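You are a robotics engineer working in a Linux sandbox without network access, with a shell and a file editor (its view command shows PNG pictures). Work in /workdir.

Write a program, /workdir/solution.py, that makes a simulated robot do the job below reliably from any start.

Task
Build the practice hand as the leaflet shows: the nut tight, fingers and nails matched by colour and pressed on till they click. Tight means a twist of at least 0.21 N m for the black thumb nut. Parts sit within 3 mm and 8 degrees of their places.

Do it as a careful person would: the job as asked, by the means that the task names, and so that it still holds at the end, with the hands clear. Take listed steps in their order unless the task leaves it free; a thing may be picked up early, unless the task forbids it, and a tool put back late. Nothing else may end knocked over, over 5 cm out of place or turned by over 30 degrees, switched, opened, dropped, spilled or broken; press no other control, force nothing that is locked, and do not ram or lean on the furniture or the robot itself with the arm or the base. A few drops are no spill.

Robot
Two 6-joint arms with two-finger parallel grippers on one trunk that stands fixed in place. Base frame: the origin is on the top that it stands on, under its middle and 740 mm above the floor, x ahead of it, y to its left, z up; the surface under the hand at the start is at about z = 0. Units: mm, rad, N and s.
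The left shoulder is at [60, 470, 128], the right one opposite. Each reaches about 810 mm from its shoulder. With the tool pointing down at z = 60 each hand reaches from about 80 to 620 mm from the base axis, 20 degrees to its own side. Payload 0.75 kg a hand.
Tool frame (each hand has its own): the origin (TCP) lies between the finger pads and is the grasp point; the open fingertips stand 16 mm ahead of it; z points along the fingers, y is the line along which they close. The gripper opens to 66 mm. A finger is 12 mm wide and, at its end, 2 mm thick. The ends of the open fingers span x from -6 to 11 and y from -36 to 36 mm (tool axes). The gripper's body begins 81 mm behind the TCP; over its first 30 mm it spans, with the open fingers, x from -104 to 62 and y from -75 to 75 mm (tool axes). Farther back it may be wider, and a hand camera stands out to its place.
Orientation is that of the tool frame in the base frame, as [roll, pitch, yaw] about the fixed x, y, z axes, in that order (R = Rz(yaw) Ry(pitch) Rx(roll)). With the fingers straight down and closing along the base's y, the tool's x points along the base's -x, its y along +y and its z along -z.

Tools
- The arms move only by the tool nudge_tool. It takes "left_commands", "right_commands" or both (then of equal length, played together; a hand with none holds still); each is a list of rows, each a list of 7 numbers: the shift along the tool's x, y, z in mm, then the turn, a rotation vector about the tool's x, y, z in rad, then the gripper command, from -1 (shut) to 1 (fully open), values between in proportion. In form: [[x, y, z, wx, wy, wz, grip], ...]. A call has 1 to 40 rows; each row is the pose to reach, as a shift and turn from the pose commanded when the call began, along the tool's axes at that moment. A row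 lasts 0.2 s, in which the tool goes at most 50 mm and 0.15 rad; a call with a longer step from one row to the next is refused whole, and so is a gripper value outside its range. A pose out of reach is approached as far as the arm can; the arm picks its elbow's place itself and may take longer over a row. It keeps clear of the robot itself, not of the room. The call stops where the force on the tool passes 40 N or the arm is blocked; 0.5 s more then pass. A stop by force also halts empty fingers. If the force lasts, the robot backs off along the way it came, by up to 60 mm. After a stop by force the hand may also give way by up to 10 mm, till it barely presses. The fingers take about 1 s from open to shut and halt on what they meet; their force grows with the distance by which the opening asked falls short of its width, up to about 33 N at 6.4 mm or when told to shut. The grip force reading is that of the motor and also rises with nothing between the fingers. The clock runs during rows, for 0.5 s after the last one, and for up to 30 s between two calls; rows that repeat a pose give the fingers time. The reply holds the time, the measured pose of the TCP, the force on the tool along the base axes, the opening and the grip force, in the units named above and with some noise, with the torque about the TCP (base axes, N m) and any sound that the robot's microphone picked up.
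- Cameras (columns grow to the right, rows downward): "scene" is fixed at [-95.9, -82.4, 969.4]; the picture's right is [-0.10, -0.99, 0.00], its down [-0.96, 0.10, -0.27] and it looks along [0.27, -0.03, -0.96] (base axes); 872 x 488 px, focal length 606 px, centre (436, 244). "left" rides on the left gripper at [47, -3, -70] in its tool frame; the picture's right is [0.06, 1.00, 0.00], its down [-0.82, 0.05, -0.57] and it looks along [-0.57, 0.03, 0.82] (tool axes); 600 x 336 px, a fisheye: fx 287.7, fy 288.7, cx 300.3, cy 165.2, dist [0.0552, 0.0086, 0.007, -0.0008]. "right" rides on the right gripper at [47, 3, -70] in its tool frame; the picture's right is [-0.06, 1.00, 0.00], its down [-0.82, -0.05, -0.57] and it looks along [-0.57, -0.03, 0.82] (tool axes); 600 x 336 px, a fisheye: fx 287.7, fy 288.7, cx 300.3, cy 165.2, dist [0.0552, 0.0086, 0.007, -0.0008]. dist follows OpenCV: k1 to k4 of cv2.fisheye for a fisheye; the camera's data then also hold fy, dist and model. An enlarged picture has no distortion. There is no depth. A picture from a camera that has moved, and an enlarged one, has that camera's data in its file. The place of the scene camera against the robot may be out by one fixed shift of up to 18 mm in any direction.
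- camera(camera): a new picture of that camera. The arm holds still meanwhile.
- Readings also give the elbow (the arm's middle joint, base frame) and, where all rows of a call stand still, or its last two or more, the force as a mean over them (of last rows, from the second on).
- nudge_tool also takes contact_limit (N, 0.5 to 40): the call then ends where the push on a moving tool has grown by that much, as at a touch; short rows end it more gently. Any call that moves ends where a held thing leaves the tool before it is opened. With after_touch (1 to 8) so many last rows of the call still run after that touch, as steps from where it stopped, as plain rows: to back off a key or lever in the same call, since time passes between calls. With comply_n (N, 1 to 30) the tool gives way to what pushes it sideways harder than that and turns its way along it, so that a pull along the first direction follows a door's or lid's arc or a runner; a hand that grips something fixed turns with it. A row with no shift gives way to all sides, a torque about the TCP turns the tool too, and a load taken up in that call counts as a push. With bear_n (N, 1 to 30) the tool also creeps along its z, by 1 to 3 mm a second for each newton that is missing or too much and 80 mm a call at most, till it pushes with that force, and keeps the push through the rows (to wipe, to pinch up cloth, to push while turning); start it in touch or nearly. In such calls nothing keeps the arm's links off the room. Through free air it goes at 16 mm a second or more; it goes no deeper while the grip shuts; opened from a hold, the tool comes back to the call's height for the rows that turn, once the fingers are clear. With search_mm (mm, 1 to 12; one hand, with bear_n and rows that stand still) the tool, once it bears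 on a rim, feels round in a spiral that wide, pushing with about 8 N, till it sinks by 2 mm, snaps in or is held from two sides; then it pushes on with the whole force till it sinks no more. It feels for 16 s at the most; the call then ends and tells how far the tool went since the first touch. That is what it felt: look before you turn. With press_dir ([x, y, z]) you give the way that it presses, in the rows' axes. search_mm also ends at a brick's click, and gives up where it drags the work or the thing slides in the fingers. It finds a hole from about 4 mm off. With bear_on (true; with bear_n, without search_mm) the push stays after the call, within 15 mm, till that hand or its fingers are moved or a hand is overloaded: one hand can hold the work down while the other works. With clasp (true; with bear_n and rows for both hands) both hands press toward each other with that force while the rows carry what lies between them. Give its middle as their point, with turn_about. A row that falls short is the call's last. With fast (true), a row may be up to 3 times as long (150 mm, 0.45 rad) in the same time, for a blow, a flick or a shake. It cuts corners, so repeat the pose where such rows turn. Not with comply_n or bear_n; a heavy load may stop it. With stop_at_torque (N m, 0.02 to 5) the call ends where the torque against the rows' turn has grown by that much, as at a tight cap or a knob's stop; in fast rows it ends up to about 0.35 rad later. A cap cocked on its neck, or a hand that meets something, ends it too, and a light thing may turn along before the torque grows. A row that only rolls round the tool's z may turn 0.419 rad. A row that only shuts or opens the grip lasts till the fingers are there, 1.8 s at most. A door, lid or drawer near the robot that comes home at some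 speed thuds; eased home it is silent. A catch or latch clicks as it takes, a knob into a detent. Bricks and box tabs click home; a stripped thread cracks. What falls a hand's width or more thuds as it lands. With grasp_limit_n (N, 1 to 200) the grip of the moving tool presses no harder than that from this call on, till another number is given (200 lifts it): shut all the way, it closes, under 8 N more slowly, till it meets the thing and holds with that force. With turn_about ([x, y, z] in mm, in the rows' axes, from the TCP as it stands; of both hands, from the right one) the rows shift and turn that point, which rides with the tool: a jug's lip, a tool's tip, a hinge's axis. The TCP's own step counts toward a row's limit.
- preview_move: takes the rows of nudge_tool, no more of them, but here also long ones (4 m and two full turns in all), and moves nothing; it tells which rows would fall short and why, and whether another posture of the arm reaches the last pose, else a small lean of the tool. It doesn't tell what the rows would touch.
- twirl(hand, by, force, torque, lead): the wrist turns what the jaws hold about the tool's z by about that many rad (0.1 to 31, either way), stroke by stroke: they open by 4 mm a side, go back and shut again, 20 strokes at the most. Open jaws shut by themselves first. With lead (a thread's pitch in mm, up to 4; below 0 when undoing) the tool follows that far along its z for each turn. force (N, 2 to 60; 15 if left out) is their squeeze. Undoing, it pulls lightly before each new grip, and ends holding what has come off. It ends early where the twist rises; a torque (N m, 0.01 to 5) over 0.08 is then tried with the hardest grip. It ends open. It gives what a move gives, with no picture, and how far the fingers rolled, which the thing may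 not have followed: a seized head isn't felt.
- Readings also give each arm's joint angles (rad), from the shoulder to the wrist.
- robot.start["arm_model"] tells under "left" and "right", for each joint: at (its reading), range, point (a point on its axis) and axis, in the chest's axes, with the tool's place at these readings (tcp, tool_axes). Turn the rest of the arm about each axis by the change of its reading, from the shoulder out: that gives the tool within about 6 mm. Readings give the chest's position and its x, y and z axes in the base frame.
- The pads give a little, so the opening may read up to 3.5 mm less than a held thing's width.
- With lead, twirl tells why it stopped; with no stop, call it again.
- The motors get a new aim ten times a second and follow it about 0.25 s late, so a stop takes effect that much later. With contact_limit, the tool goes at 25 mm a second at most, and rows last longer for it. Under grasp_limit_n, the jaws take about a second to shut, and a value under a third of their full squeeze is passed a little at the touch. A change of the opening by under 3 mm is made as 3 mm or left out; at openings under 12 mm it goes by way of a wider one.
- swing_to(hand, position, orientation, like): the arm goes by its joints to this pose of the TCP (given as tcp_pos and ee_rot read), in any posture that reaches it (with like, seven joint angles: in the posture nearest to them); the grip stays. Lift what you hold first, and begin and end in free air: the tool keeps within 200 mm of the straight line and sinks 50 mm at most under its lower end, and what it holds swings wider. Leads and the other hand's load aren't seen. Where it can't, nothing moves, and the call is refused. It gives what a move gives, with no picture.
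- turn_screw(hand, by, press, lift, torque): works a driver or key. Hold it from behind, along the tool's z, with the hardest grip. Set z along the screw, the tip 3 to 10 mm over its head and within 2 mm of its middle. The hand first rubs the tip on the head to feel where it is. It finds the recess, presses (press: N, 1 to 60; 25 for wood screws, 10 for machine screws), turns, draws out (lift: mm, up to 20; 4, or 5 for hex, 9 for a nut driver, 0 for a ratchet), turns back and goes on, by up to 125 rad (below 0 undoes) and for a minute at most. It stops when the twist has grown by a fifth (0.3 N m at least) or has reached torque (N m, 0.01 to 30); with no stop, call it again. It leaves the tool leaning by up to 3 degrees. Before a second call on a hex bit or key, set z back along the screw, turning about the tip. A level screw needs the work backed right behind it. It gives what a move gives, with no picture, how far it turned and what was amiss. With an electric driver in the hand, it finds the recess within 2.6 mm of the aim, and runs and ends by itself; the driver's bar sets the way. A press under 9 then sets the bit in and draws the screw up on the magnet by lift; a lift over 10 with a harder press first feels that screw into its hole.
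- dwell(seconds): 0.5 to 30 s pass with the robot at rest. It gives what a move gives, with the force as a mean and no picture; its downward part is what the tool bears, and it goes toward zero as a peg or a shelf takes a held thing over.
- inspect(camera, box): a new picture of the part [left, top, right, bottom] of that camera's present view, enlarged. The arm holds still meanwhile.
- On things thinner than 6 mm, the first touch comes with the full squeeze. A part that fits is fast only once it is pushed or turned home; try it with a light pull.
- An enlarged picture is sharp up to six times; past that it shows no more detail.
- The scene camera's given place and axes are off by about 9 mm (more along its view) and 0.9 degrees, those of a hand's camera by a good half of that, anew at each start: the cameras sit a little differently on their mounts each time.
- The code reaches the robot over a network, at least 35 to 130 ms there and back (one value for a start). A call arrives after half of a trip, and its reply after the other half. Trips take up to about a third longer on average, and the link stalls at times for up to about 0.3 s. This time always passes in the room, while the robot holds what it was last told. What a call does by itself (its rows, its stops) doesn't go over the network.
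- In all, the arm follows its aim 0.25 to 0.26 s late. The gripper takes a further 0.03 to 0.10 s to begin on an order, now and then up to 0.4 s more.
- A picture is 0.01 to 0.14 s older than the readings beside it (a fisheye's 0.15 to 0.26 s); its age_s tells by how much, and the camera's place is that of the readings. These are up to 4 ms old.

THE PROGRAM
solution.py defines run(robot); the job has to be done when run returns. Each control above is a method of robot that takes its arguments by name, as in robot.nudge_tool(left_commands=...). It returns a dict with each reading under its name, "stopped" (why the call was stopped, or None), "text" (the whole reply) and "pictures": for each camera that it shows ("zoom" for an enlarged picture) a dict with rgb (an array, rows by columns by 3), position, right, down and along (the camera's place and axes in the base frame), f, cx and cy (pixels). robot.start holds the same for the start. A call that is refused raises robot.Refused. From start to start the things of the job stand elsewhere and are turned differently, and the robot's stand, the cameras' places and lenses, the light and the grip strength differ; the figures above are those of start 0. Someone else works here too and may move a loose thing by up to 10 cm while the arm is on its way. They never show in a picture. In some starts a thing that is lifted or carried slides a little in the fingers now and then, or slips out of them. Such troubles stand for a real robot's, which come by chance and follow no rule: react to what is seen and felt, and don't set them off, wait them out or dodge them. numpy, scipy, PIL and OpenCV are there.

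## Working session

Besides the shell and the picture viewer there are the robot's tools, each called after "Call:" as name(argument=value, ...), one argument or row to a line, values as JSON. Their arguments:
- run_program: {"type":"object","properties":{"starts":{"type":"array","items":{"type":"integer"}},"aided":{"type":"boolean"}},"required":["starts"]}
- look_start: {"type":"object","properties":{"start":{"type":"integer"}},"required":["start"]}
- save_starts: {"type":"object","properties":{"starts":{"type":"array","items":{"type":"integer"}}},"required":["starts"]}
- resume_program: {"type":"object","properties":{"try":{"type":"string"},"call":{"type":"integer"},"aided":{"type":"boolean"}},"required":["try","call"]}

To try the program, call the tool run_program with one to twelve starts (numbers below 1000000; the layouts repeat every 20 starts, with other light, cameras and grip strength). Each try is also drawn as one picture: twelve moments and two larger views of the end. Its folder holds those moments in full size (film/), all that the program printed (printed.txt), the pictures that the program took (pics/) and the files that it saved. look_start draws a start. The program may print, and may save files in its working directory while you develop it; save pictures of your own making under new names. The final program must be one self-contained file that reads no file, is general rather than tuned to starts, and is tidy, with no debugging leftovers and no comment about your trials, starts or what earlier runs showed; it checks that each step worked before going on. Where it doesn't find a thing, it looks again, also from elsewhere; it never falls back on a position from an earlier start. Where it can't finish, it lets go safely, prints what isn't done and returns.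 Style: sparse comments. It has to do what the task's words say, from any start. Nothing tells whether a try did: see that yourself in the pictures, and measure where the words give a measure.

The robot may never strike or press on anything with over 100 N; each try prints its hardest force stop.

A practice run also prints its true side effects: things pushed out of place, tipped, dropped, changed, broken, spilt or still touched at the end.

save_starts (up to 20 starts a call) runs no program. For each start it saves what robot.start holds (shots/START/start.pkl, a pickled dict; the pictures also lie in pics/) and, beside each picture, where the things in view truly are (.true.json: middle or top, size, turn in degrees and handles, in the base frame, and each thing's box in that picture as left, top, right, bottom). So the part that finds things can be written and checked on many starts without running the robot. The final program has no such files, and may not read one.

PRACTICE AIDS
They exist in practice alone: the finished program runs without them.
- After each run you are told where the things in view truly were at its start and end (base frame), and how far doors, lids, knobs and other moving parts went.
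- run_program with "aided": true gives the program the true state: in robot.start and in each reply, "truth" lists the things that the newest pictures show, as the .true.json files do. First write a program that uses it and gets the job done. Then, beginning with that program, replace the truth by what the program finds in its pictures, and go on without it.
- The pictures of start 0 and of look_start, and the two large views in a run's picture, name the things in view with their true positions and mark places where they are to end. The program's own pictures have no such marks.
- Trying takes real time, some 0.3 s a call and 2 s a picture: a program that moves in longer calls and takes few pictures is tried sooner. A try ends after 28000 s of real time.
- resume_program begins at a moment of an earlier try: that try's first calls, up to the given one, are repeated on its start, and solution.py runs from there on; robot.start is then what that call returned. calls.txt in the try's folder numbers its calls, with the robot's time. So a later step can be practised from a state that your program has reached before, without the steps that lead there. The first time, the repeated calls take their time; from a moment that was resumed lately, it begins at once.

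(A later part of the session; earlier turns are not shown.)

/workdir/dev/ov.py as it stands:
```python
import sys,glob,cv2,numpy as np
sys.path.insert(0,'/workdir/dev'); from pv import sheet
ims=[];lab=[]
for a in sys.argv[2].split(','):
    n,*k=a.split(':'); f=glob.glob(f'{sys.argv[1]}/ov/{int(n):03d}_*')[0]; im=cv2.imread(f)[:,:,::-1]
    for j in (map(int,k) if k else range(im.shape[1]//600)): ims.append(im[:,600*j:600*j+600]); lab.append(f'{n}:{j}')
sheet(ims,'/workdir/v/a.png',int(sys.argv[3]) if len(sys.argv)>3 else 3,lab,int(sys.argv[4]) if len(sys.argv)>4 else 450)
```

View /workdir/runs/057_start29/film.png

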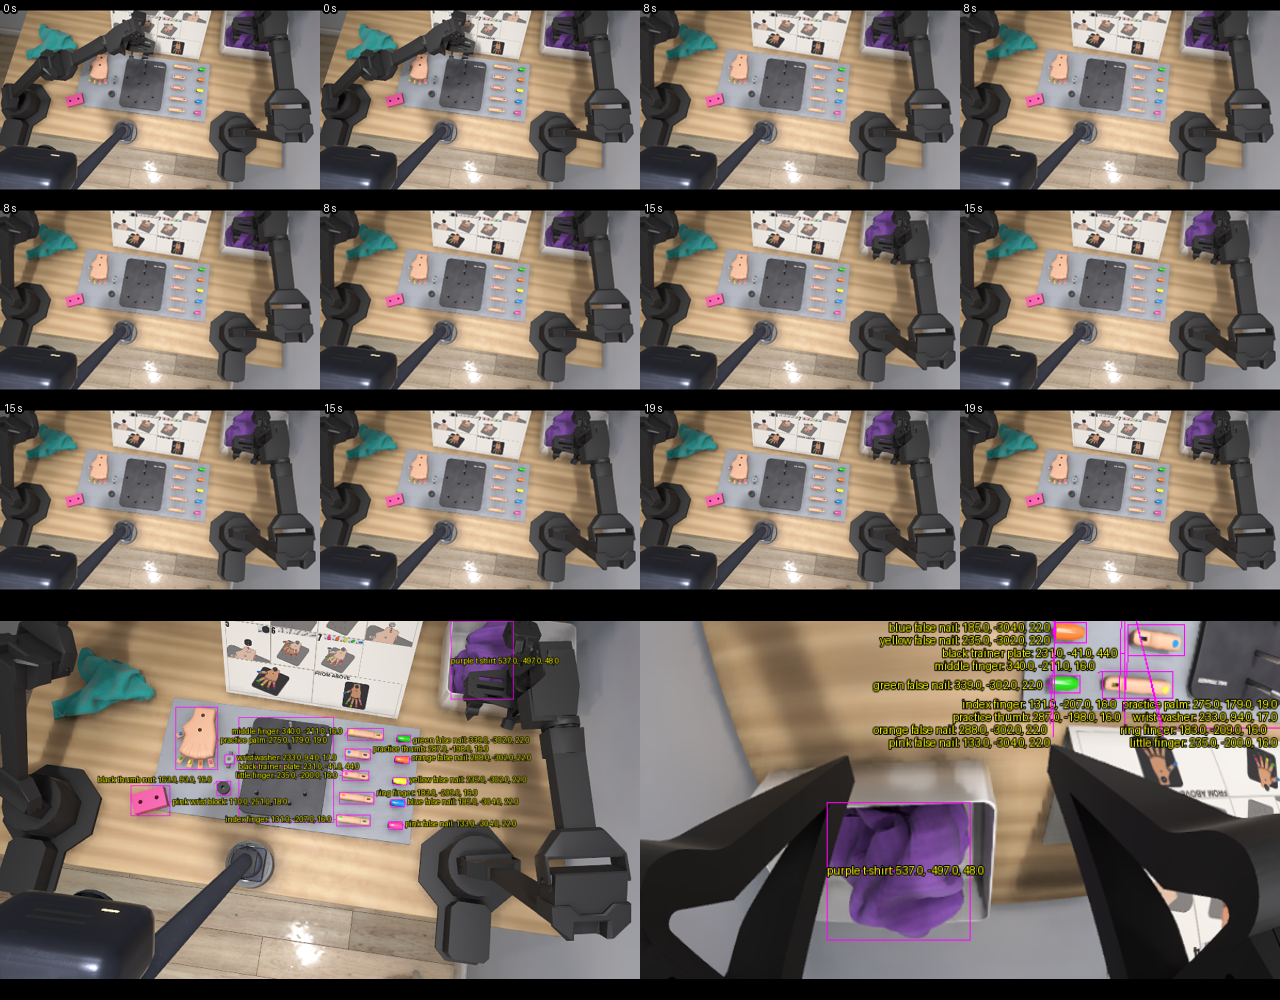

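View /workdir/runs/057_start39/film.png

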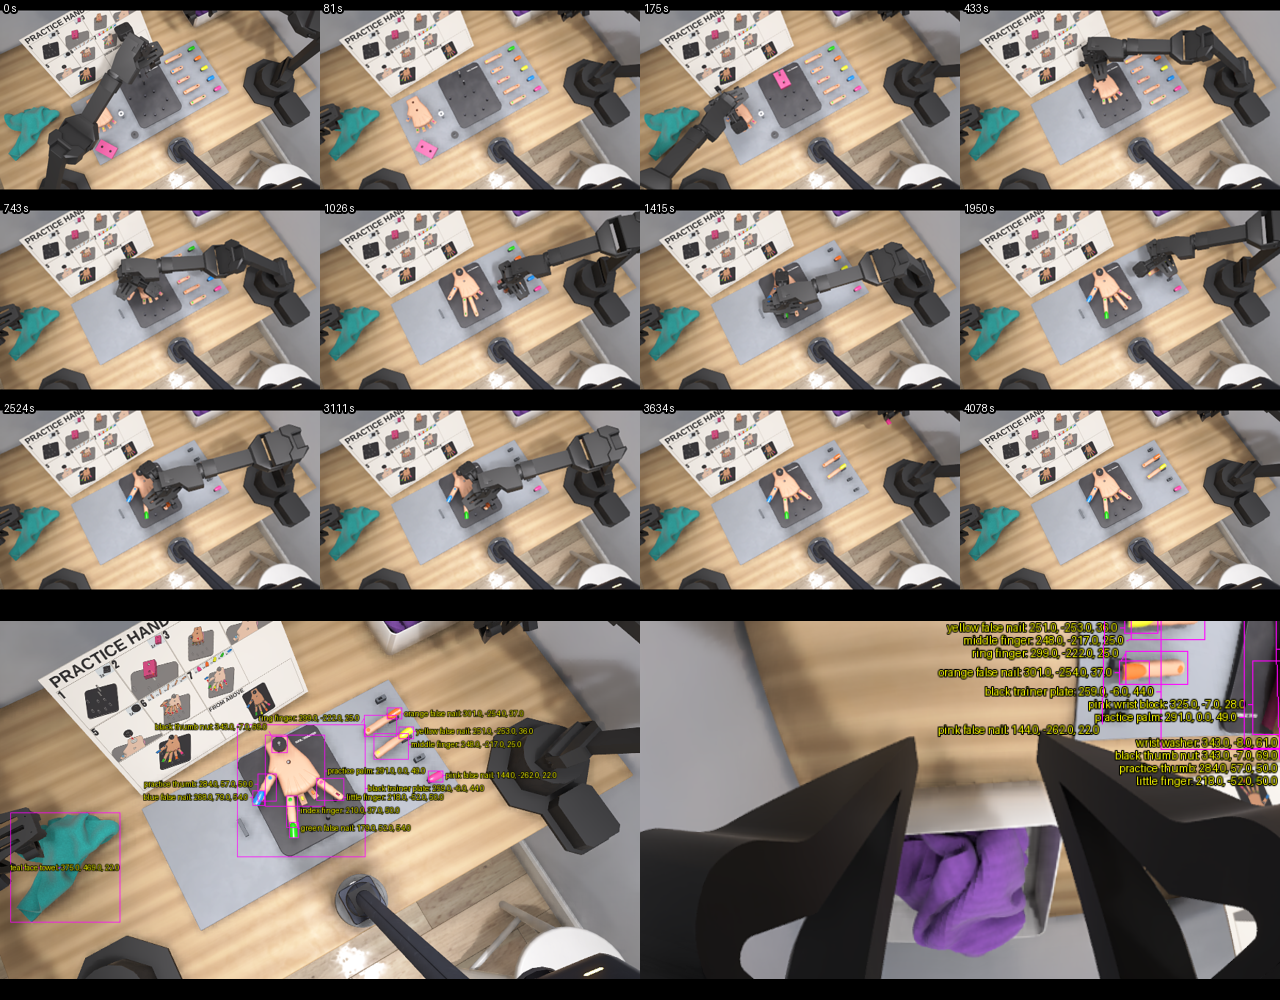

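```bash
cd /workdir/runs; python3 - <<'E'
import pickle, numpy as np
np.set_printoptions(precision=3, suppress=True, linewidth=200)
L=pickle.load(open('057_start29/log.pkl','rb'))
for i,(n,k,o) in enumerate(L[:7]):
    print(i,n,{a:(len(b) if a.endswith('commands') else b) for a,b in k.items()})
    print(o['text'][:900] if isinstance(o,dict) else o)
print(np.array(L[2][1]['left_commands']))
E
```

```text
0 start {}
t: 0.0
left_tcp_pos: [291.2, -10.4, 193.9]
left_ee_rot: [3.089, -0.024, 3.14]
left_force: [-0.1, 1.7, -4.1]
left_torque: [0.27, 0.11, 0.03]
left_width: 65.9
left_grasp_force: 0.1
left_joint angles: [1.122, 0.932, 0.0, 0.176, 0.0, 2.093, 1.119]
left_elbow: [179.9, 220.9, 259.1]
right_tcp_pos: [369.7, -412.3, 257.3]
right_ee_rot: [-3.138, -0.009, -3.14]
right_force: [-0.2, -0.6, 0.5]
right_torque: [0.0, 0.0, -0.02]
right_width: 65.9
right_grasp_force: 0.0
right_joint angles: [0.185, -0.138, 0.0, 1.63, -0.002, 1.66, 0.182]
right_elbow: [78.1, -467.1, 433.0]
chest position: [0.1, 0.0, 128.1]
chest axes: [[1.0, 0.0, 0.0], [0.0, 1.0, 0.0], [0.0, 0.0, 1.0]]
1 swing_to {'hand': 'left', 'position': [290.6292714884712, -9.213322726992828, 205.95855577854425], 'like': [1.1227236659790845, 0.9007600502719091, 0.0, 0.18989555984988074, -0.0014532953995703478, 2.08422804251258, 1.1198250742923535], 'orientation': [3.1110666525438004, -0.013346956274500332, 3.139590535931161]}
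t: 1.1
left_tcp_pos: [291.7, -11.3, 180.2]
left_ee_rot: [3.067, -0.036, 3.14]
left_force: [-2.0, 6.6, -9.7]
left_torque: [0.2, 0.1, -0.03]
left_width: 65.9
left_grasp_force: 0.1
left_joint angles: [1.122, 0.977, 0.0, 0.134, 0.0, 2.114, 1.119]
left_elbow: [182.1, 215.8, 246.1]
right_tcp_pos: [369.7, -412.3, 257.3]
right_ee_rot: [-3.138, -0.009, -3.14]
right_force: [0.2, 0.0, 0.4]
right_torque: [0.0, 0.04, 0.0]
right_width: 65.9
right_grasp_force: 0.1
right_joint angles: [0.185, -0.138, 0.0, 1.63, -0.002, 1.66, 0.182]
right_elbow: [78.1, -467.1, 433.0]
chest position: [0.1, 0.0, 128.1]
chest axes: [[1.0, 0.0, 0.0], [0.0, 1.0, 0.0], [0.0, 0.0, 1.0]]
2 nudge_tool {'left_commands': 31}
t: 8.4
left_tcp_pos: [515.4, 263.3, 291.4]
left_ee_rot: [-3.109, 0.079, 3.084]
left_force: [-11.6, 4.3, -12.4]
left_mean force: [6.3, -3.78, -1.87]
left_torque: [0.17, 0.26, 0.03]
left_width: 65.9
left_grasp_force: 0.0
left_joint angles: [0.424, 0.812, 0.0, 0.035, 0.003, 2.211, 0.367]
left_elbow: [296.0, 362.9, 291.0]
right_tcp_pos: [369.7, -412.3, 257.4]
right_ee_rot: [-3.138, -0.009, -3.14]
right_force: [-0.4, -0.7, -0.5]
right_mean force: [0.21, 0.21, 0.17]
right_torque: [0.05, 0.06, -0.01]
right_width: 65.9
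right_grasp_force: 0.1
right_joint angles: [0.185, -0.138, 0.0, 1.63, -0.002, 1.66, 0.182]
right_elbow: [78.1, -467.1, 433.0]
left joints allow a turn about the tool's z of: [0.0, 0.0]
chest position: [0.1, 0.0, 128.1]
chest axes: [[1.0, 0.0, 0.0], [0.0, 1.0, 0.0], [0.0, 0.0, 1.0]]
stops so far: 1
stopped in row 31 (left hand): the arm was blocked; the commanded pose is now the me
3 nudge_tool {'left_commands': 3}
t: 9.5
left_tcp_pos: [515.5, 263.4, 291.1]
left_ee_rot: [-3.111, 0.079, 3.084]
left_force: [-10.9, 4.6, -12.0]
left_mean force: [-11.31, 4.66, -12.12]
left_torque: [0.18, 0.22, 0.07]
left_width: 65.9
left_grasp_force: 0.1
left_joint angles: [0.424, 0.812, 0.0, 0.037, 0.003, 2.21, 0.367]
left_elbow: [296.0, 362.9, 291.0]
right_tcp_pos: [369.7, -412.3, 257.4]
right_ee_rot: [-3.138, -0.009, -3.14]
right_force: [0.1, 0.2, -0.1]
right_mean force: [0.0, -0.08, 0.21]
right_torque: [0.0, 0.04, 0.02]
right_width: 65.9
right_grasp_force: 0.0
right_joint angles: [0.185, -0.138, 0.0, 1.63, -0.002, 1.66, 0.182]
right_elbow: [78.1, -467.1, 433.0]
left joints allow a turn about the tool's z of: [0.0, 0.0]
chest position: [0.1, 0.0, 128.1]
chest axes: [[1.0, 0.0, 0.0], [0.0, 1.0, 0.0], [0.0, 0.0, 1.0]]
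stops so far: 1
4 swing_to {'hand': 'left', 'position': [512.4588883203835, 264.7791654336585, 302.5647907183883], 'like': [0.42575726855608415, 0.6321776652004077, 0.0, 0.3490338718052647, 0.0001674353894658787, 2.051176090489618, 0.3670388585918893], 'orientation': [-3.102137368219373, 0.10185492883607039, 3.0848001101974427]}
t: 10.6
left_tcp_pos: [514.2, 264.7, 295.9]
left_ee_rot: [-3.108, 0.087, 3.086]
left_force: [14.2, -5.6, 14.7]
left_torque: [-0.22, -0.24, -0.04]
left_width: 65.9
left_grasp_force: 0.2
left_joint angles: [0.424, 0.801, 0.0, 0.038, 0.0, 2.21, 0.367]
left_elbow: [293.9, 363.9, 293.8]
right_tcp_pos: [369.7, -412.3, 257.4]
right_ee_rot: [-3.138, -0.009, -3.14]
right_force: [0.6, -0.4, -1.1]
right_torque: [0.05, 0.06, -0.01]
right_width: 65.9
right_grasp_force: 0.0
right_joint angles: [0.185, -0.138, 0.0, 1.63, -0.002, 1.66, 0.182]
right_elbow: [78.1, -467.1, 433.0]
chest position: [0.1, 0.0, 128.1]
chest axes: [[1.0, 0.0, 0.0], [0.0, 1.0, 0.0], [0.0, 0.0, 1.0]]
stops so far: 1
5 nudge_tool {'left_commands': 28}
t: 11.4
left_tcp_pos: [518.9, 262.4, 281.5]
left_ee_rot: [-3.119, 0.06, 3.086]
left_force: [-12.8, 4.9, -15.1]
left_torque: [0.2, 0.25, 0.07]
left_width: 65.9
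left_grasp_force: 0.1
left_joint angles: [0.424, 0.817, 0.0, 0.066, 0.0, 2.196, 0.367]
left_elbow: [296.2, 363.0, 290.1]
left hand out of reach, approached as far as the arm can: row 1 (row 1: joint 3, 5 at its end (1 is at the shoulder); short by 13.0 mm and 0.017 rad)
right_tcp_pos: [369.7, -412.3, 257.4]
right_ee_rot: [-3.138, -0.009, -3.14]
right_force: [0.4, -0.3, -1.0]
right_torque: [0.04, 0.05, 0.0]
right_width: 65.9
right_grasp_force: 0.1
right_joint angles: [0.185, -0.138, 0.0, 1.63, -0.002, 1.66, 0.182]
right_elbow: [78.1, -467.1, 433.0]
left joints allow a turn about the tool's z of: [3.316, -2.618]
chest position: [0.1, 0.0, 128.1]
chest axes: [[1.0, 0.0, 0.0], [0.0, 1.0, 0.0], [0.0, 0.0, 1.0]]
stops so far: 1
6 nudge_tool {'right_commands': 3}
t: 12.6
left_tcp_pos: [518.8, 262.4, 281.4]
left_ee_rot: [-3.119, 0.06, 3.086]
left_force: [-10.8, 4.0, -14.2]
left_mean force: [-11.11, 5.33, -14.1]
left_torque: [0.21, 0.27, 0.03]
left_width: 65.9
left_grasp_force: 0.1
left_joint angles: [0.424, 0.815, 0.0, 0.068, 0.0, 2.196, 0.367]
left_elbow: [296.2, 363.0, 290.1]
right_tcp_pos: [369.7, -412.3, 257.4]
right_ee_rot: [-3.138, -0.009, -3.14]
right_force: [0.0, -0.3, -0.1]
right_mean force: [0.08, 0.13, 0.24]
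right_torque: [-0.01, 0.04, 0.01]
right_width: 65.9
right_grasp_force: 0.0
right_joint angles: [0.185, -0.138, 0.0, 1.63, -0.002, 1.66, 0.182]
right_elbow: [78.1, -467.1, 433.0]
right joints allow a turn about the tool's z of: [2.793, -3.142]
chest position: [0.1, 0.0, 128.1]
chest axes: [[1.0, 0.0, 0.0], [0.0, 1.0, 0.0], [0.0, 0.0, 1.0]]
stops so far: 1
[[  0.861  -0.379   2.247  -0.003   0.002   0.005   1.   ]
 [  2.161   0.15    5.038  -0.007   0.004   0.009   1.   ]
 [  3.897   1.594   8.361  -0.01    0.005   0.014   1.   ]
 [  0.452   6.341   6.984  -0.009   0.004   0.015   1.   ]
 [ -0.074  14.546   6.24   -0.009   0.002   0.024   1.   ]
 [ -0.552  25.458   5.238  -0.007   0.001   0.038   1.   ]
 [ -1.079  38.861   4.003  -0.005  -0.001   0.053   1.   ]
 [ -1.688  54.515   2.556  -0.003  -0.002   0.071   1.   ]
 [ -2.368  72.153   0.92   -0.     -0.005   0.09    1.   ]
 [ -3.108  91.51   -0.883   0.002  -0.007   0.109   1.   ]
 [ -3.895 112.319  -2.83    0.005  -0.01    0.128   1.   ]
 [ -4.718 134.314  -4.901   0.008  -0.013   0.145   1.   ]
 [ -5.564 157.229  -7.074   0.011  -0.016   0.161   1.   ]
 [ -6.422 180.797  -9.327   0.013  -0.019   0.174   1.   ]
 [ -7.281 204.751 -11.64    0.016  -0.023   0.183   1.   ]
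 [ -8.128 228.822 -13.991   0.019  -0.026   0.187   1.   ]
 [ -8.955 252.745 -16.357   0.021  -0.03    0.187   1.   ]
 [ -9.266 276.658 -18.692   0.021  -0.031   0.182   1.   ]
 [ -8.53  300.381 -20.955   0.019  -0.026   0.171   1.   ]
 [ -8.981 321.903 -23.22    0.023  -0.028   0.156   1.   ]
 [ -9.377 342.05  -25.405   0.027  -0.029   0.137   1.   ]
 [ -9.826 360.795 -27.478   0.031  -0.031   0.115   1.   ]
 [-10.387 378.093 -29.397   0.033  -0.033   0.092   1.   ]
 [-10.894 393.416 -31.13    0.034  -0.035   0.068   1.   ]
 [-11.336 406.517 -32.637   0.036  -0.036   0.047   1.   ]
 [-11.703 417.145 -33.877   0.037  -0.037   0.028   1.   ]
 [-11.982 425.05  -34.811   0.038  -0.038   0.014   1.   ]
 [-12.16  429.98  -35.402   0.038  -0.038   0.005   1.   ]
 [-19.781 430.78  -36.293   0.038  -0.038  -0.001   1.   ]
 [-19.781 430.78  -36.293   0.038  -0.038  -0.001   1.   ]
 [-19.781 430.78  -36.293   0.038  -0.038  -0.001   1.   ]]
```

```bash
cd /workdir/runs; grep -nE "^==" 057_start39/notes.txt | cut -c1-80; awk '/== yellow_nail/,/== orange_nail/' 057_start39/notes.txt | cut -c1-210 | head -90
```

```text
24:== pink_block call 34 cpu 11 wall 83 [ 0.05 -0.66  1.11  0.54 -0.1   0.73] [-
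59:== palm call 84 cpu 12 wall 184 [-0.08 -0.41  0.28  0.21 -0.18 -0.08] [-0.15 
98:== washer call 137 cpu 15 wall 305 [-0.1  -0.42  0.21  0.19 -0.17 -0.12] [-0.
129:== thumb_nut call 185 cpu 17 wall 399 [-0.08 -0.41  0.24  0.2  -0.17 -0.09] 
155:== screw call 226 cpu 20 wall 461 [-0.07 -0.39  0.21  0.19 -0.19 -0.12] [-0.
183:== blue_finger call 326 cpu 23 wall 910 [-0.07 -0.39  0.21  0.19 -0.19 -0.12
226:== green_finger call 396 cpu 32 wall 1070 [-0.07 -0.39  0.21  0.19 -0.19 -0.
267:== yellow_finger call 458 cpu 43 wall 1201 [-0.07 -0.39  0.21  0.19 -0.19 -0
308:== orange_finger call 523 cpu 56 wall 1345 [-0.07 -0.39  0.21  0.19 -0.19 -0
347:== pink_finger call 584 cpu 70 wall 1475 [-0.07 -0.39  0.21  0.19 -0.19 -0.1
391:== blue_nail call 649 cpu 87 wall 1628 [-0.07 -0.39  0.21  0.19 -0.19 -0.12]
438:== green_nail call 712 cpu 100 wall 1843 [-0.07 -0.39  0.21  0.19 -0.19 -0.1
477:== yellow_nail call 775 cpu 120 wall 2031 [-0.07 -0.39  0.21  0.19 -0.19 -0.
710:== orange_nail call 1138 cpu 296 wall 3120 [-0.07 -0.39  0.21  0.19 -0.19 -0
1039:== pink_nail call 1648 cpu 581 wall 4766 [-0.07 -0.39  0.21  0.19 -0.19 -0.
1283:== end call 2013 cpu 757 wall 5765 [-0.07 -0.39  0.21  0.19 -0.19 -0.12] [-
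== yellow_nail call 775 cpu 120 wall 2031 [-0.07 -0.39  0.21  0.19 -0.19 -0.12] [-0.29  0.23 -0.51  0.21  0.15  0.02]
  grip left -2.18 [-2.8  0.  17.7] 0 0
  grip right 0.94 [-2.8  0.  17.7] 0 0
  grip right 0.94 [-2.8  0.  17.7] 0 0
  ov149 search yellow nail floor 20 (array([ 274.45, -273.1 ,   24.81]), -88.1, 0.2, 0, 1.0, False)
  grip right 1.0 [-2.8  0.  17.7] 0 0
  ov150 yellow nail 0.97 d [ 0.62  0.78  0.81 -0.01 -0.21 -0.12] edge 88/91
  settle True 4 [ 0.24 -0.09] [-0.19 -0.01  0.05] [[-1, -47, -13, -1, 3, -3], [4, -3, -1, 3, 11, 3]]
    sink [ 275.07 -267.3    26.43] [2.5 0.7 6.2] 30.0
    sink [ 275.25 -266.94   24.24] [1.4 1.1 5.5] 30.0
  descend [ 0.55 -0.24]
  ov151 yellow nail 0.96 d [ 0.27 -0.04 -0.12  0.7  -1.09 -0.34] edge 66/69
picked yellow nail right width 14.0 tip in part [-0.22  0.04  1.67] tilt 0.9 camera x 1.0
  settle True 1 [ 1.76 -1.04] [-0.23  0.09  0.16] [[-3, -48, -14, -1, 0, -3], [3, -5, -1, 3, 9, 3]]
  ov152 yellow nail 0.97 d [ 0.04 -0.01  0.38  0.01 -0.2  -0.01] edge 67/69
  ov153 asm 0.40 d [ 0.6  -1.15 -0.31  0.35  0.1   0.15] edge 102/363 post 0/8 stud 4/31 pin 0/25 hole 38/43 tab 8/8 face 33/46 dot 38/38 slot 7/7
  ov154 asm 0.40 d [ 0.68 -1.18 -0.43  0.37  0.08  0.25] edge 103/365 post 0/8 stud 4/31 pin 0/25 hole 37/43 tab 8/8 face 32/46 dot 38/38 slot 7/7
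plate [363.9  -18.46   0.     0.     0.     0.55]
  ov155 yellow nail 0.97 d [-0.04  0.01  0.01  0.11 -0.02  0.06] edge 66/68
  ov156 asm 0.38 d [ 0.9  -2.98 -2.31  0.22 -0.22 -0.03] edge 128/385 post 4/14 stud 5/31 pin 0/25 hole 37/43 tab 2/9 face 22/46 dot 27/41
  ov157 asm 0.39 d [ 0.31 -7.23 -1.39  0.22  0.2   2.11] edge 116/373 post 1/15 stud 7/31 pin 0/25 hole 37/43 tab 7/8 face 23/46 dot 40/48
plate [363.88 -18.44   0.     0.     0.     0.55]
  ov158 yellow nail 0.97 d [-0.04 -0.01  0.05 -0.01  0.31  0.08] edge 66/68
  ov159 asm 0.53 d [-0.28 -7.02 -1.29  0.45 -0.06  2.  ] edge 187/404 post 1/18 stud 21/31 pin 0/25 hole 36/43 tab 8/8 face 24/46 dot 38/45 slot 24/24
  ov160 yellow finger 0.35 d [ 0.17 -0.08 -0.03 -0.03 -0.04 -0.24] dot 19/24 edge 11/62
  settle True 2 [0.45 0.35] [ 0.04  0.07 -0.11] [[-3, -48, -11, -2, 1, -2], [3, -4, -2, 1, 8, 5]]
  ov161 yellow nail 0.97 d [ 0.   -0.01 -0.06  0.13 -0.2  -0.13] edge 66/68
  ov162 asm 0.41 d [0.21 0.33 0.99 0.25 0.17 0.12] edge 147/375 post 1/23 stud 3/31 pin 0/25 hole 35/43 tab 1/2 face 25/46 dot 22/24
  ov163 asm 0.41 d [0.03 0.24 1.38 0.15 0.29 0.03] edge 150/375 post 1/23 stud 4/31 pin 0/25 hole 35/43 tab 2/2 face 25/46 dot 15/24
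plate [363.92 -18.5    0.     0.     0.     0.35]
  ov164 yellow nail 0.96 d [ 0.05  0.02  0.22 -0.34 -0.18  0.13] edge 64/67
  ov165 asm 0.37 d [ 0.53 -1.23 -0.42  0.04  0.29 -0.02] edge 138/386 post 3/21 stud 11/31 pin 0/25 hole 31/43 tab 0/4 face 29/46 dot 11/30 slot 0/15
  ov166 asm 0.47 d [-0.8  -7.8  -0.53 -0.    0.15  1.91] edge 182/397 post 4/17 stud 8/31 pin 0/25 hole 31/43 tab 4/8 face 26/46 dot 26/38 slot 9/9
plate [363.94 -18.5    0.     0.     0.     0.38]
  ov167 yellow nail 0.97 d [-0.06  0.02 -0.08  0.03  0.23 -0.07] edge 66/68
  ov168 asm 0.58 d [-1.11 -7.43 -1.48 -0.45 -0.13  1.96] edge 251/442 post 2/12 stud 11/31 pin 0/25 hole 35/43 tab 8/8 face 32/46 dot 24/38 slot 26/26
  settle True 1 [0.43 0.37] [ 0.09  0.01 -0.01] [[-3, -50, -9, -3, 0, -2], [3, -9, 1, 1, 8, 3]]
    sink [187.87  -4.95  60.44] [ 1.5  8.7 12.3] 14.0
  touch [-0.19 -0.37  6.2 ] 12.3
    push 5 [187.82  -4.92  60.28] [ 0.5 -2.1  7.8] 14.0
    push 8 [187.86  -5.14  58.65] [ 0.5  3.2 13. ] 14.0
    push 11 [187.82  -5.27  58.01] [-0.2 -2.7 11.7] 14.0
  # 844 nudge_tool heard: snap
    push 14 [188.01  -5.2   55.65] [ 1.  -1.  12.9] 14.0
  ov169 yellow nail 0.96 d [-0.05 -0.01 -0.32 -0.04 -0.36 -0.06] edge 65/68
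  ov170 asm 0.40 d [1.16 0.5  0.78 0.6  0.3  0.27] edge 141/355 post 1/19 stud 2/31 pin 0/25 hole 32/43 tab 0/1 face 24/46 dot 18/24
  ov171 asm 0.38 d [ 1.41  0.97  0.16  0.14  0.12 -0.09] edge 121/353 post 3/18 stud 3/31 pin 0/25 hole 34/43 tab 1/2 face 26/46 dot 19/24
  # 849 nudge_tool heard: pop
plate [363.56 -18.69  -0.     0.     0.     0.67]
  ov172 yellow nail 0.97 d [ 0.   -0.01  0.18 -0.12  0.17  0.09] edge 65/67
  ov173 asm 0.35 d [ 0.46 -1.25 -0.49 -0.01  0.11 -0.  ] edge 126/392 post 6/22 stud 23/31 pin 0/25 hole 26/43 tab 0/3 face 29/46 dot 0/24 slot 0/7
  ov174 asm 0.39 d [-0.41 -7.78 -1.4  -0.17 -0.17  2.1 ] edge 132/391 post 5/20 stud 20/31 pin 0/25 hole 35/43 tab 1/8 face 26/46 dot 14/36 slot 1/1
plate [363.56 -18.68  -0.     0.     0.     0.75]
  ov175 yellow nail 0.96 d [ 0.01  0.01  0.11  0.06 -0.39 -0.  ] edge 64/67
  ov176 asm 0.45 d [-0.81 -7.05 -1.1  -0.66 -0.07  1.78] edge 188/432 post 1/14 stud 14/31 pin 0/25 hole 33/43 tab 0/8 face 27/46 dot 7/36 slot 26/26
  ov177 asm 0.43 d [-0.95 -7.26 -0.58  0.18  0.08  2.06] edge 173/427 post 2/13 stud 11/31 pin 0/25 hole 35/43 tab 0/8 face 26/46 dot 8/35 slot 26/26
plate [363.57 -18.69   0.     0.     0.     0.76]
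EXC insert Trouble('the hand on the plate was not recognised') call 869 tips [array([306.54, 421.12, 231.92]), array([186.87,  -0.9 , 133.03])]
put_back yellow nail [ 0.15 -0.04  0.52  0.52 -1.29 -0.26]
  settle False 1 [3.51 6.83] [ 0.76 -0.6   0.02] [[-2, -47, -22, -3, 1, -1], [2, -3, -6, 1, 11, 4]]
STOP 873 nudge_tool stopped in row 5 (right hand): the force on the tool passed its limit at 43 N (the readings are from after the
    sink [ 277.95 -263.45   35.85] [1.1 1.3 4.1] 14.0
  touch [-117.6   246.77  -21.76] 4.1
  descend [ 4.63 11.98]
  grip left -2.13 [-2.8  0.  17.7] 0 0
  grip right 1.0 [-2.8  0.  17.7] 0 0
  grip right 1.0 [-2.8  0.  17.7] 0 0
  ov178 search yellow nail floor 23 (array([ 277.11, -266.3 ,   38.87]), -86.8, 14.7, 1, 0.95, False)
  grip right 0.92 [-2.8  0.  17.7] 0 0
  ov179 yellow nail 0.90 d [0.76 0.17 1.1  0.01 0.44 0.44] edge 81/90
  settle True 2 [0.67 0.67] [-0.09 -0.01 -0.05] [[-3, -47, -19, -3, 0, -3], [2, -2, -1, 1, 11, 3]]
    sink [ 277.35 -260.14   39.27] [2.5 1.6 5. ] 30.0
    sink [ 277.19 -260.36   38.18] [1.3 2.4 5.9] 30.0
    sink [ 277.2  -260.47   36.91] [ 0.7 -0.4  4.5] 30.0
  descend [ 0.43 -0.58]
  ov180 yellow nail 0.95 d [-0.07 -0.06  0.22 -0.39  0.74 -0.4 ] edge 69/73
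picked yellow nail right width 14.0 tip in part [-0.02  0.06  1.21] tilt 1.1 camera x 1.0
  settle True 1 [ 0.22 -0.91] [-0.27  0.07  0.1 ] [[-3, -50, -16, -3, -4, -2], [2, -8, 4, 1, 8, 4]]
  ov181 yellow nail 0.97 d [ 0.01  0.02 -0.24  0.12 -0.6  -0.08] edge 70/72
  ov182 asm 0.37 d [ 1.33 -2.47 -1.64 -0.12 -0.09 -0.03] edge 132/363 post 0/6 stud 3/31 pin 0/25 hole 37/43 tab 0/9 face 32/46 dot 9/40 slot 1/8
  ov183 asm 0.36 d [ 1.35 -2.53 -1.74 -0.12 -0.12 -0.08] edge 132/362 post 0/5 stud 4/31 pin 0/25 hole 37/43 tab 0/9 face 28/46 dot 7/41 slot 0/8
plate [363.58 -18.64   0.     0.     0.     0.77]
  ov184 yellow nail 0.96 d [ 0.   -0.    0.17 -0.35  0.02  0.07] edge 69/72
  ov185 asm 0.33 d [ 0.8  -2.45 -2.02  0.05 -0.21 -0.11] edge 116/390 post 1/13 stud 7/31 pin 0/25 hole 39/43 tab 0/9 face 26/46 dot 8/40
  ov186 asm 0.34 d [ 1.   -0.67 -0.42 -0.16  0.45 -0.19] edge 132/391 post 2/11 stud 7/31 pin 0/25 hole 32/43 tab 0/8 face 25/46 dot 1/36
plate [363.61 -18.64   0.     0.     0.     0.77]
  ov187 yellow nail 0.94 d [ 0.02  0.02  0.   -0.22 -0.37 -0.04] edge 68/72
  ov188 asm 0.35 d [ 0.11 -0.61 -0.51 -0.19  0.17 -0.13] edge 161/410 post 2/15 stud 24/31 pin 0/25 hole 15/43 tab 0/5 face 17/46 dot 2/32 slot 0/21
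  ov189 asm 0.39 d [-1.36 -7.56 -1.23 -0.22 -0.07  1.69] edge 163/399 post 0/16 stud 10/31 pin 0/25 hole 13/43 tab 0/8 face 27/46 dot 9/41 slot 26/26
plate [363.6  -18.64   0.     0.     0.     0.74]
```

```bash
cd /workdir/runs; sed -n 183,477p 057_start39/notes.txt | grep -E "asm|^==|plug|heard|offset|pinch|pressed| palm | finger [01]" | grep -v "finger 0.9\|finger 1.00" | cut -c1-190; python3 /workdir/dev/ov.py 057_start39 153:0,153:1,159:1,168:1 2 800 | tail -1; grep -n "^GOOD\|FAIR, \|POOR =" /workdir/src/*.py | head -3
```

```text
== blue_finger call 326 cpu 23 wall 910 [-0.07 -0.39  0.21  0.19 -0.19 -0.12] [-0.36  0.33 -0.47  0.22  0.19 -0.  ]
  ov51 asm 0.87 d [-0.21  0.76  0.26 -0.61  0.19 -0.36] edge 71/85 post 42/42 top 5/15 hole 4/4 peg 86/106 tab 99/100
  ov52 palm 0.91 d [0.03 0.2  0.35 0.15 0.01 0.15] hole 5/5 edge 22/36 peg 100/106 tab 98/100
  ov53 blue finger 0.87 d [-0.08 -0.02  0.06 -0.18  0.5  -0.13] dot 24/24 slot 26/26 edge 65/82
  ov54 asm 0.81 d [ 0.24  0.07 -0.01  0.16 -0.06 -0.05] edge 81/105 post 24/24 top 5/10 pin 5/25 hole 28/28 peg 46/48 tab 42/43 face 4/7
  ov55 blue finger 0.73 d [-0.08 -0.03  0.04 -0.12  0.16 -0.16] dot 24/24 slot 26/26 edge 46/82
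  ov56 asm 0.70 d [-0.52 -0.64  0.41 -0.   -0.01  0.32] edge 68/94 post 0/20 top 1/5 pin 6/25 hole 28/28 peg 38/39 tab 25/26 face 3/6
plug True [ 0.01 -0.49  1.87 -0.25  0.3  -0.13]
  ov57 asm 0.70 d [-0.26  0.18 -0.07  0.05 -0.1   0.15] edge 103/147 post 0/50 top 2/10 pin 6/25 hole 28/28 peg 90/91 tab 79/89 face 10/16
offset blue finger [-0.39 -0.49  0.25 -0.92  2.8   0.08] clicked False
  ov59 asm 0.63 d [ 0.49 -0.78 -0.43  0.65  0.   -0.13] edge 157/263 post 39/43 top 10/20 stud 18/31 peg 73/83 tab 28/46 face 4/34 hole 8/14
  # 390 nudge_tool heard: snap
pressed blue finger True place [315.14  29.53  43.47]
  ov60 asm 0.74 d [ 0.01 -0.13  0.28  0.09  0.08  0.01] edge 195/293 post 52/52 top 9/20 stud 25/31 pin 1/8 hole 21/27 peg 81/86 tab 65/73 face 21/46
offset blue finger [ 0.02 -0.33  1.23  0.43  1.68  0.77] clicked True
== green_finger call 396 cpu 32 wall 1070 [-0.07 -0.39  0.21  0.19 -0.19 -0.12] [-0.31  0.27 -0.24  0.21  0.14  0.25]
  ov65 green finger 0.88 d [-0.17  0.01  0.22 -0.07  0.04 -0.01] dot 24/24 slot 26/26 edge 80/97
  ov66 asm 0.79 d [-0.44 -0.75 -0.43 -0.09 -0.05 -0.18] edge 140/187 post 40/52 top 11/20 tab 93/106 peg 93/111 dot 8/16 slot 22/26
  ov67 palm 0.84 d [ 0.1   0.08  0.29 -0.38 -0.08  0.08] edge 16/48 peg 113/119 tab 98/102
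  ov68 green finger 0.87 d [ 0.1   0.   -0.14  0.23 -0.1  -0.02] dot 24/24 slot 26/26 edge 78/97
  ov69 asm 0.83 d [ 0.29  0.21 -0.31 -0.04  0.03 -0.11] edge 155/198 post 21/26 top 8/10 tab 77/82 peg 80/81 dot 7/24 slot 21/26
  ov71 asm 0.71 d [-0.72 -1.66  0.13 -0.05 -0.17  1.24] edge 115/197 post 0/25 top 2/10 tab 80/84 peg 74/81 dot 21/24 slot 26/26
plug True [-0.26 -0.17  1.02  0.25  0.01 -1.4 ]
  ov72 asm 0.68 d [-0.28 -0.4  -0.13  0.88 -0.93 -0.08] edge 139/226 post 5/39 top 1/10 peg 75/81 tab 72/78 dot 12/24 slot 26/26
offset green finger [-0.17 -0.5  -0.88  2.15  1.26 -0.6 ] clicked False
  ov74 asm 0.57 d [ 0.5   0.42  0.02 -0.42  1.24  0.07] edge 111/202 post 13/82 top 2/23 pin 7/25 hole 22/28 peg 57/88 tab 78/78 face 3/3 slot 26/26
  # 452 nudge_tool heard: snap
pressed green finger True place [255.43  14.24  43.21]
  ov75 asm 0.55 d [-0.43  0.59  0.25 -0.2   0.11 -0.02] edge 104/217 post 9/81 top 1/30 pin 7/25 hole 22/28 peg 69/87 tab 78/78 face 6/11 slot 26/26
  ov76 green finger 0.79 d [-0.13 -0.24 -0.78  0.51  0.48  0.21] dot 22/24 slot 26/26 edge 79/110
offset green finger [-0.19 -0.27 -0.55  0.51  0.48  0.21] clicked True
== yellow_finger call 458 cpu 43 wall 1201 [-0.07 -0.39  0.21  0.19 -0.19 -0.12] [-0.3   0.23 -0.3   0.21  0.15  0.23]
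  ov80 yellow finger 0.75 d [-0.   -0.04  0.01 -0.27  0.07 -0.02] dot 24/24 slot 26/26 edge 72/112
  ov81 asm 0.74 d [-0.19 -1.62 -0.58  0.44 -0.32 -0.02] edge 169/248 post 4/41 top 1/10 tab 84/84 peg 74/82 slot 26/26 dot 23/24
  ov82 palm 0.89 d [ 0.16  0.01 -0.01 -0.3   0.07 -0.32] edge 31/48 tab 83/84 peg 76/82
  ov83 yellow finger 0.80 d [-0.16 -0.    0.23  0.19  0.12 -0.  ] dot 24/24 slot 26/26 edge 80/112
  ov84 asm 0.77 d [ 0.38  0.4   0.1  -0.12 -0.1   0.07] edge 160/235 post 10/26 top 1/6 tab 60/60 peg 50/54 dot 46/48 slot 23/26
  ov85 yellow finger 0.88 d [ 0.02  0.02 -0.07  0.33 -0.01 -0.03] dot 24/24 slot 26/26 edge 93/112
  ov86 asm 0.77 d [-0.11 -0.46  0.12 -0.    0.02  0.34] edge 140/216 post 5/19 tab 60/61 peg 51/54 dot 44/44 slot 22/26
plug True [-0.83 -0.27  1.57  0.55  0.11 -0.34]
  ov87 asm 0.73 d [-0.27  0.2   0.2  -0.08  0.13  0.03] edge 177/268 post 2/27 top 0/10 tab 59/59 peg 51/54 dot 48/48 slot 22/26
offset yellow finger [-0.88 -0.19  0.1  -1.06  2.17 -0.21] clicked False
  ov89 asm 0.58 d [ 0.33  0.44 -0.17 -0.53  0.59  0.2 ] edge 115/251 post 2/49 top 1/20 pin 14/25 hole 28/28 tab 62/62 peg 54/55 face 9/15 dot 21/24
  # 517 nudge_tool heard: snap
pressed yellow finger True place [249.15  -9.61  43.23]
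  ov90 asm 0.60 d [-0.14  0.24 -0.17 -0.31  0.01 -0.06] edge 132/263 post 2/48 top 1/20 stud 2/15 pin 15/25 hole 38/38 tab 62/62 peg 49/56 face 20/23 dot 22/24
  ov91 yellow finger 0.84 d [-0.17 -0.19 -0.69  0.93  0.26 -0.55] dot 24/24 slot 26/26 edge 100/128
offset yellow finger [-0.21  0.26 -0.54  0.93  0.26 -0.55] clicked True
== orange_finger call 523 cpu 56 wall 1345 [-0.07 -0.39  0.21  0.19 -0.19 -0.12] [-0.31  0.23 -0.33  0.21  0.16  0.21]
  ov95 orange finger 0.80 d [-0.09  0.01  0.17  0.45  0.11  0.01] dot 24/24 slot 26/26 edge 73/103
  ov96 asm 0.71 d [ 0.04 -1.22 -0.17  0.14 -0.46 -0.21] edge 211/319 post 4/40 top 1/10 tab 58/58 peg 52/56 slot 25/28 dot 44/48
  ov97 palm 0.83 d [-0.02 -0.05 -0.1   0.18 -0.02 -0.02] edge 28/50 tab 54/54 peg 51/56
  ov98 orange finger 0.84 d [ 0.06 -0.   -0.09 -0.34 -0.04 -0.01] dot 24/24 slot 26/26 edge 78/102
  ov99 asm 0.72 d [ 0.32  0.35 -0.18  0.63 -0.24 -0.08] edge 184/265 post 1/19 tab 36/43 peg 23/27 slot 17/19 dot 44/48
  ov101 asm 0.71 d [-0.01 -0.2   0.1   0.08 -0.05  0.15] edge 160/234 post 1/12 tab 33/43 peg 20/27 dot 43/48
plug True [ 0.34  0.4   1.08  0.25 -0.23 -0.11]
  ov102 asm 0.70 d [-0.23  0.18  0.2  -0.06 -0.05 -0.02] edge 226/327 post 0/19 tab 27/34 peg 23/27 dot 46/54 slot 21/26
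offset orange finger [-0.05  0.12 -0.51 -1.06  1.74  0.52] clicked False
  ov104 asm 0.58 d [ 0.22  0.59 -0.11 -0.53  0.66  0.14] edge 172/371 post 3/33 top 1/10 stud 0/19 pin 19/25 hole 36/36 tab 41/43 peg 28/28 face 22/25 dot 45/48 slot 9/9
  # 578 nudge_tool heard: snap
pressed orange finger True place [250.32 -33.93  43.22]
  ov105 asm 0.58 d [-0.39  0.15  0.36 -0.11  0.05  0.04] edge 177/378 post 2/32 top 1/10 stud 0/26 pin 19/25 hole 40/42 tab 46/46 peg 28/28 face 23/27 dot 46/48 slot 12/12
  ov106 orange finger 0.78 d [-0.08  0.22 -0.59 -0.5   0.53  0.18] dot 21/24 slot 26/26 edge 83/116
offset orange finger [-0.15  0.05 -0.31 -0.5   0.53  0.18] clicked True
== pink_finger call 584 cpu 70 wall 1475 [-0.07 -0.39  0.21  0.19 -0.19 -0.12] [-0.31  0.23 -0.35  0.21  0.15  0.19]
  ov111 asm 0.73 d [ 0.66 -1.35 -0.89  0.72 -0.41 -0.18] edge 290/421 post 2/18 tab 41/42 peg 22/28 dot 66/72 slot 28/34
  ov112 palm 0.75 d [ 0.07  0.07  0.2   0.13 -0.03 -0.02] edge 26/49 tab 32/33 peg 25/28
  ov113 pink finger 0.86 d [ 0.04 -0.01 -0.08 -0.05 -0.13  0.01] dot 23/24 slot 26/26 edge 62/79
  ov114 asm 0.73 d [-0.08  0.08 -0.43  0.36 -0.78 -0.24] edge 233/335 post 1/13 tab 5/9 dot 65/72 slot 26/26
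  ov115 pink finger 0.88 d [ 0.02  0.01 -0.02 -0.06  0.01 -0.03] dot 22/24 slot 26/26 edge 65/79
  ov116 asm 0.74 d [-0.04 -0.   -0.06  0.11 -0.15  0.08] edge 206/291 post 0/15 tab 8/9 dot 69/72 slot 16/16
plug True [-0.04  0.41  2.57  0.11 -0.33 -0.37]
  ov117 asm 0.66 d [-0.06  0.1   0.09 -0.15 -0.13 -0.  ] edge 273/412 post 2/19 tab 2/17 dot 60/72 slot 26/26
offset pink finger [-0.53  0.38  0.97 -0.36  2.38  0.02] clicked False
  ov119 asm 0.60 d [-0.15  1.26 -0.17 -0.43  0.97  0.08] edge 250/454 post 0/18 stud 3/31 pin 12/15 hole 27/29 tab 17/19 face 28/32 slot 26/26 dot 42/48
  # 643 nudge_tool heard: snap
pressed pink finger True place [257.77 -56.78  42.14]
  ov120 asm 0.63 d [-0.14 -0.32  0.86 -0.28  0.28  0.19] edge 275/475 post 1/23 stud 3/31 pin 19/25 hole 39/43 tab 30/30 face 32/40 slot 26/26 dot 43/48
  ov121 pink finger 0.78 d [-0.13  0.17  0.08 -0.23  0.16  0.22] dot 20/24 slot 26/26 edge 69/98
offset pink finger [-0.15  0.05  0.14 -0.23  0.16  0.22] clicked True
== blue_nail call 649 cpu 87 wall 1628 [-0.07 -0.39  0.21  0.19 -0.19 -0.12] [-0.3   0.23 -0.33  0.21  0.15  0.2 ]
  ov126 asm 0.60 d [ 0.59  0.2   0.5  -0.22  0.62 -0.11] edge 160/282 post 0/19 stud 6/31 pin 0/25 hole 42/42 face 38/46 dot 20/24 slot 38/39
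  ov127 blue finger 0.59 d [ 0.1  -0.03  0.14  0.01  0.1   0.26] dot 17/24 slot 13/13 edge 35/74
  ov129 asm 0.54 d [-0.28 -0.3   0.01  0.35 -0.43  0.13] edge 148/309 post 3/28 stud 6/31 pin 0/25 hole 33/34 face 41/46 dot 15/24 slot 49/52
  # 702 nudge_tool heard: snap
  ov131 asm 0.54 d [-0.06 -0.04  0.33  0.16 -0.02  0.18] edge 140/301 post 5/28 stud 5/31 pin 1/21 hole 31/32 face 40/46 dot 17/24 slot 50/50
plug True [-0.39 -0.42  1.06 -0.03 -0.89 -0.43]
  ov132 asm 0.60 d [-0.49  0.14  0.31  0.19  0.06  0.05] edge 204/376 post 3/23 stud 6/31 pin 0/25 hole 42/42 tab 9/9 face 43/46 dot 24/24 slot 44/52
offset blue nail [-0.35 -0.53  0.54 -0.18 -0.47 -0.42] clicked True
== green_nail call 712 cpu 100 wall 1843 [-0.07 -0.39  0.21  0.19 -0.19 -0.12] [-0.28  0.23 -0.47  0.2   0.15  0.04]
  ov138 asm 0.50 d [ 0.33 -1.3  -1.12  0.08  0.05  0.32] edge 147/329 post 4/12 stud 4/31 pin 0/25 hole 37/42 tab 1/1 face 35/46 dot 28/28
  ov139 green finger 0.59 d [-0.03  0.04 -0.02  0.02 -0.05  0.36] dot 22/24 edge 41/83
  ov141 asm 0.53 d [-0.08  0.05 -0.16 -0.07 -0.2  -0.02] edge 154/322 post 0/9 stud 5/31 pin 0/25 hole 35/42 face 36/46 dot 21/24 slot 25/26
  ov143 asm 0.53 d [ 0.23  0.01  0.24 -0.15  0.13 -0.05] edge 154/320 post 2/9 stud 4/31 pin 0/25 hole 36/42 face 39/46 dot 23/24 slot 14/19
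plug True [-0.11 -0.2   2.82 -0.24 -2.08 -0.24]
  ov144 asm 0.57 d [-0.49  0.02 -0.28 -0.19 -0.17  0.04] edge 216/418 post 1/15 stud 11/31 pin 0/25 hole 38/42 tab 11/11 face 36/46 dot 37/48 slot 26/26
offset green nail [-0.29 -0.23  1.38 -0.58 -2.   -0.28] clicked False
  ov146 asm 0.69 d [-0.21  0.78 -0.23 -0.63  0.22 -0.17] edge 316/510 post 0/17 pin 2/25 hole 28/29 tab 25/25 face 7/8 dot 88/92 slot 58/58
  # 769 nudge_tool heard: snap
pressed green nail True place [205.47  32.5   54.54]
  ov147 asm 0.67 d [-0.1   0.09  0.21  0.18 -0.05 -0.05] edge 357/592 post 5/12 stud 2/8 pin 6/25 hole 23/33 tab 23/25 face 15/21 dot 85/96 slot 74/74
offset green nail [-0.35 -0.8  -1.28 -1.54 -1.09 -0.84] clicked True
== yellow_nail call 775 cpu 120 wall 2031 [-0.07 -0.39  0.21  0.19 -0.19 -0.12] [-0.29  0.23 -0.51  0.21  0.15  0.02]
/workdir/src/find.py:3:GOOD, FAIR, POOR = .6, .48, .35
/workdir/src/find_v5.py:3:GOOD, FAIR, POOR = .6, .48, .35
/workdir/src/find_v6.py:3:GOOD, FAIR, POOR = .6, .48, .35
```

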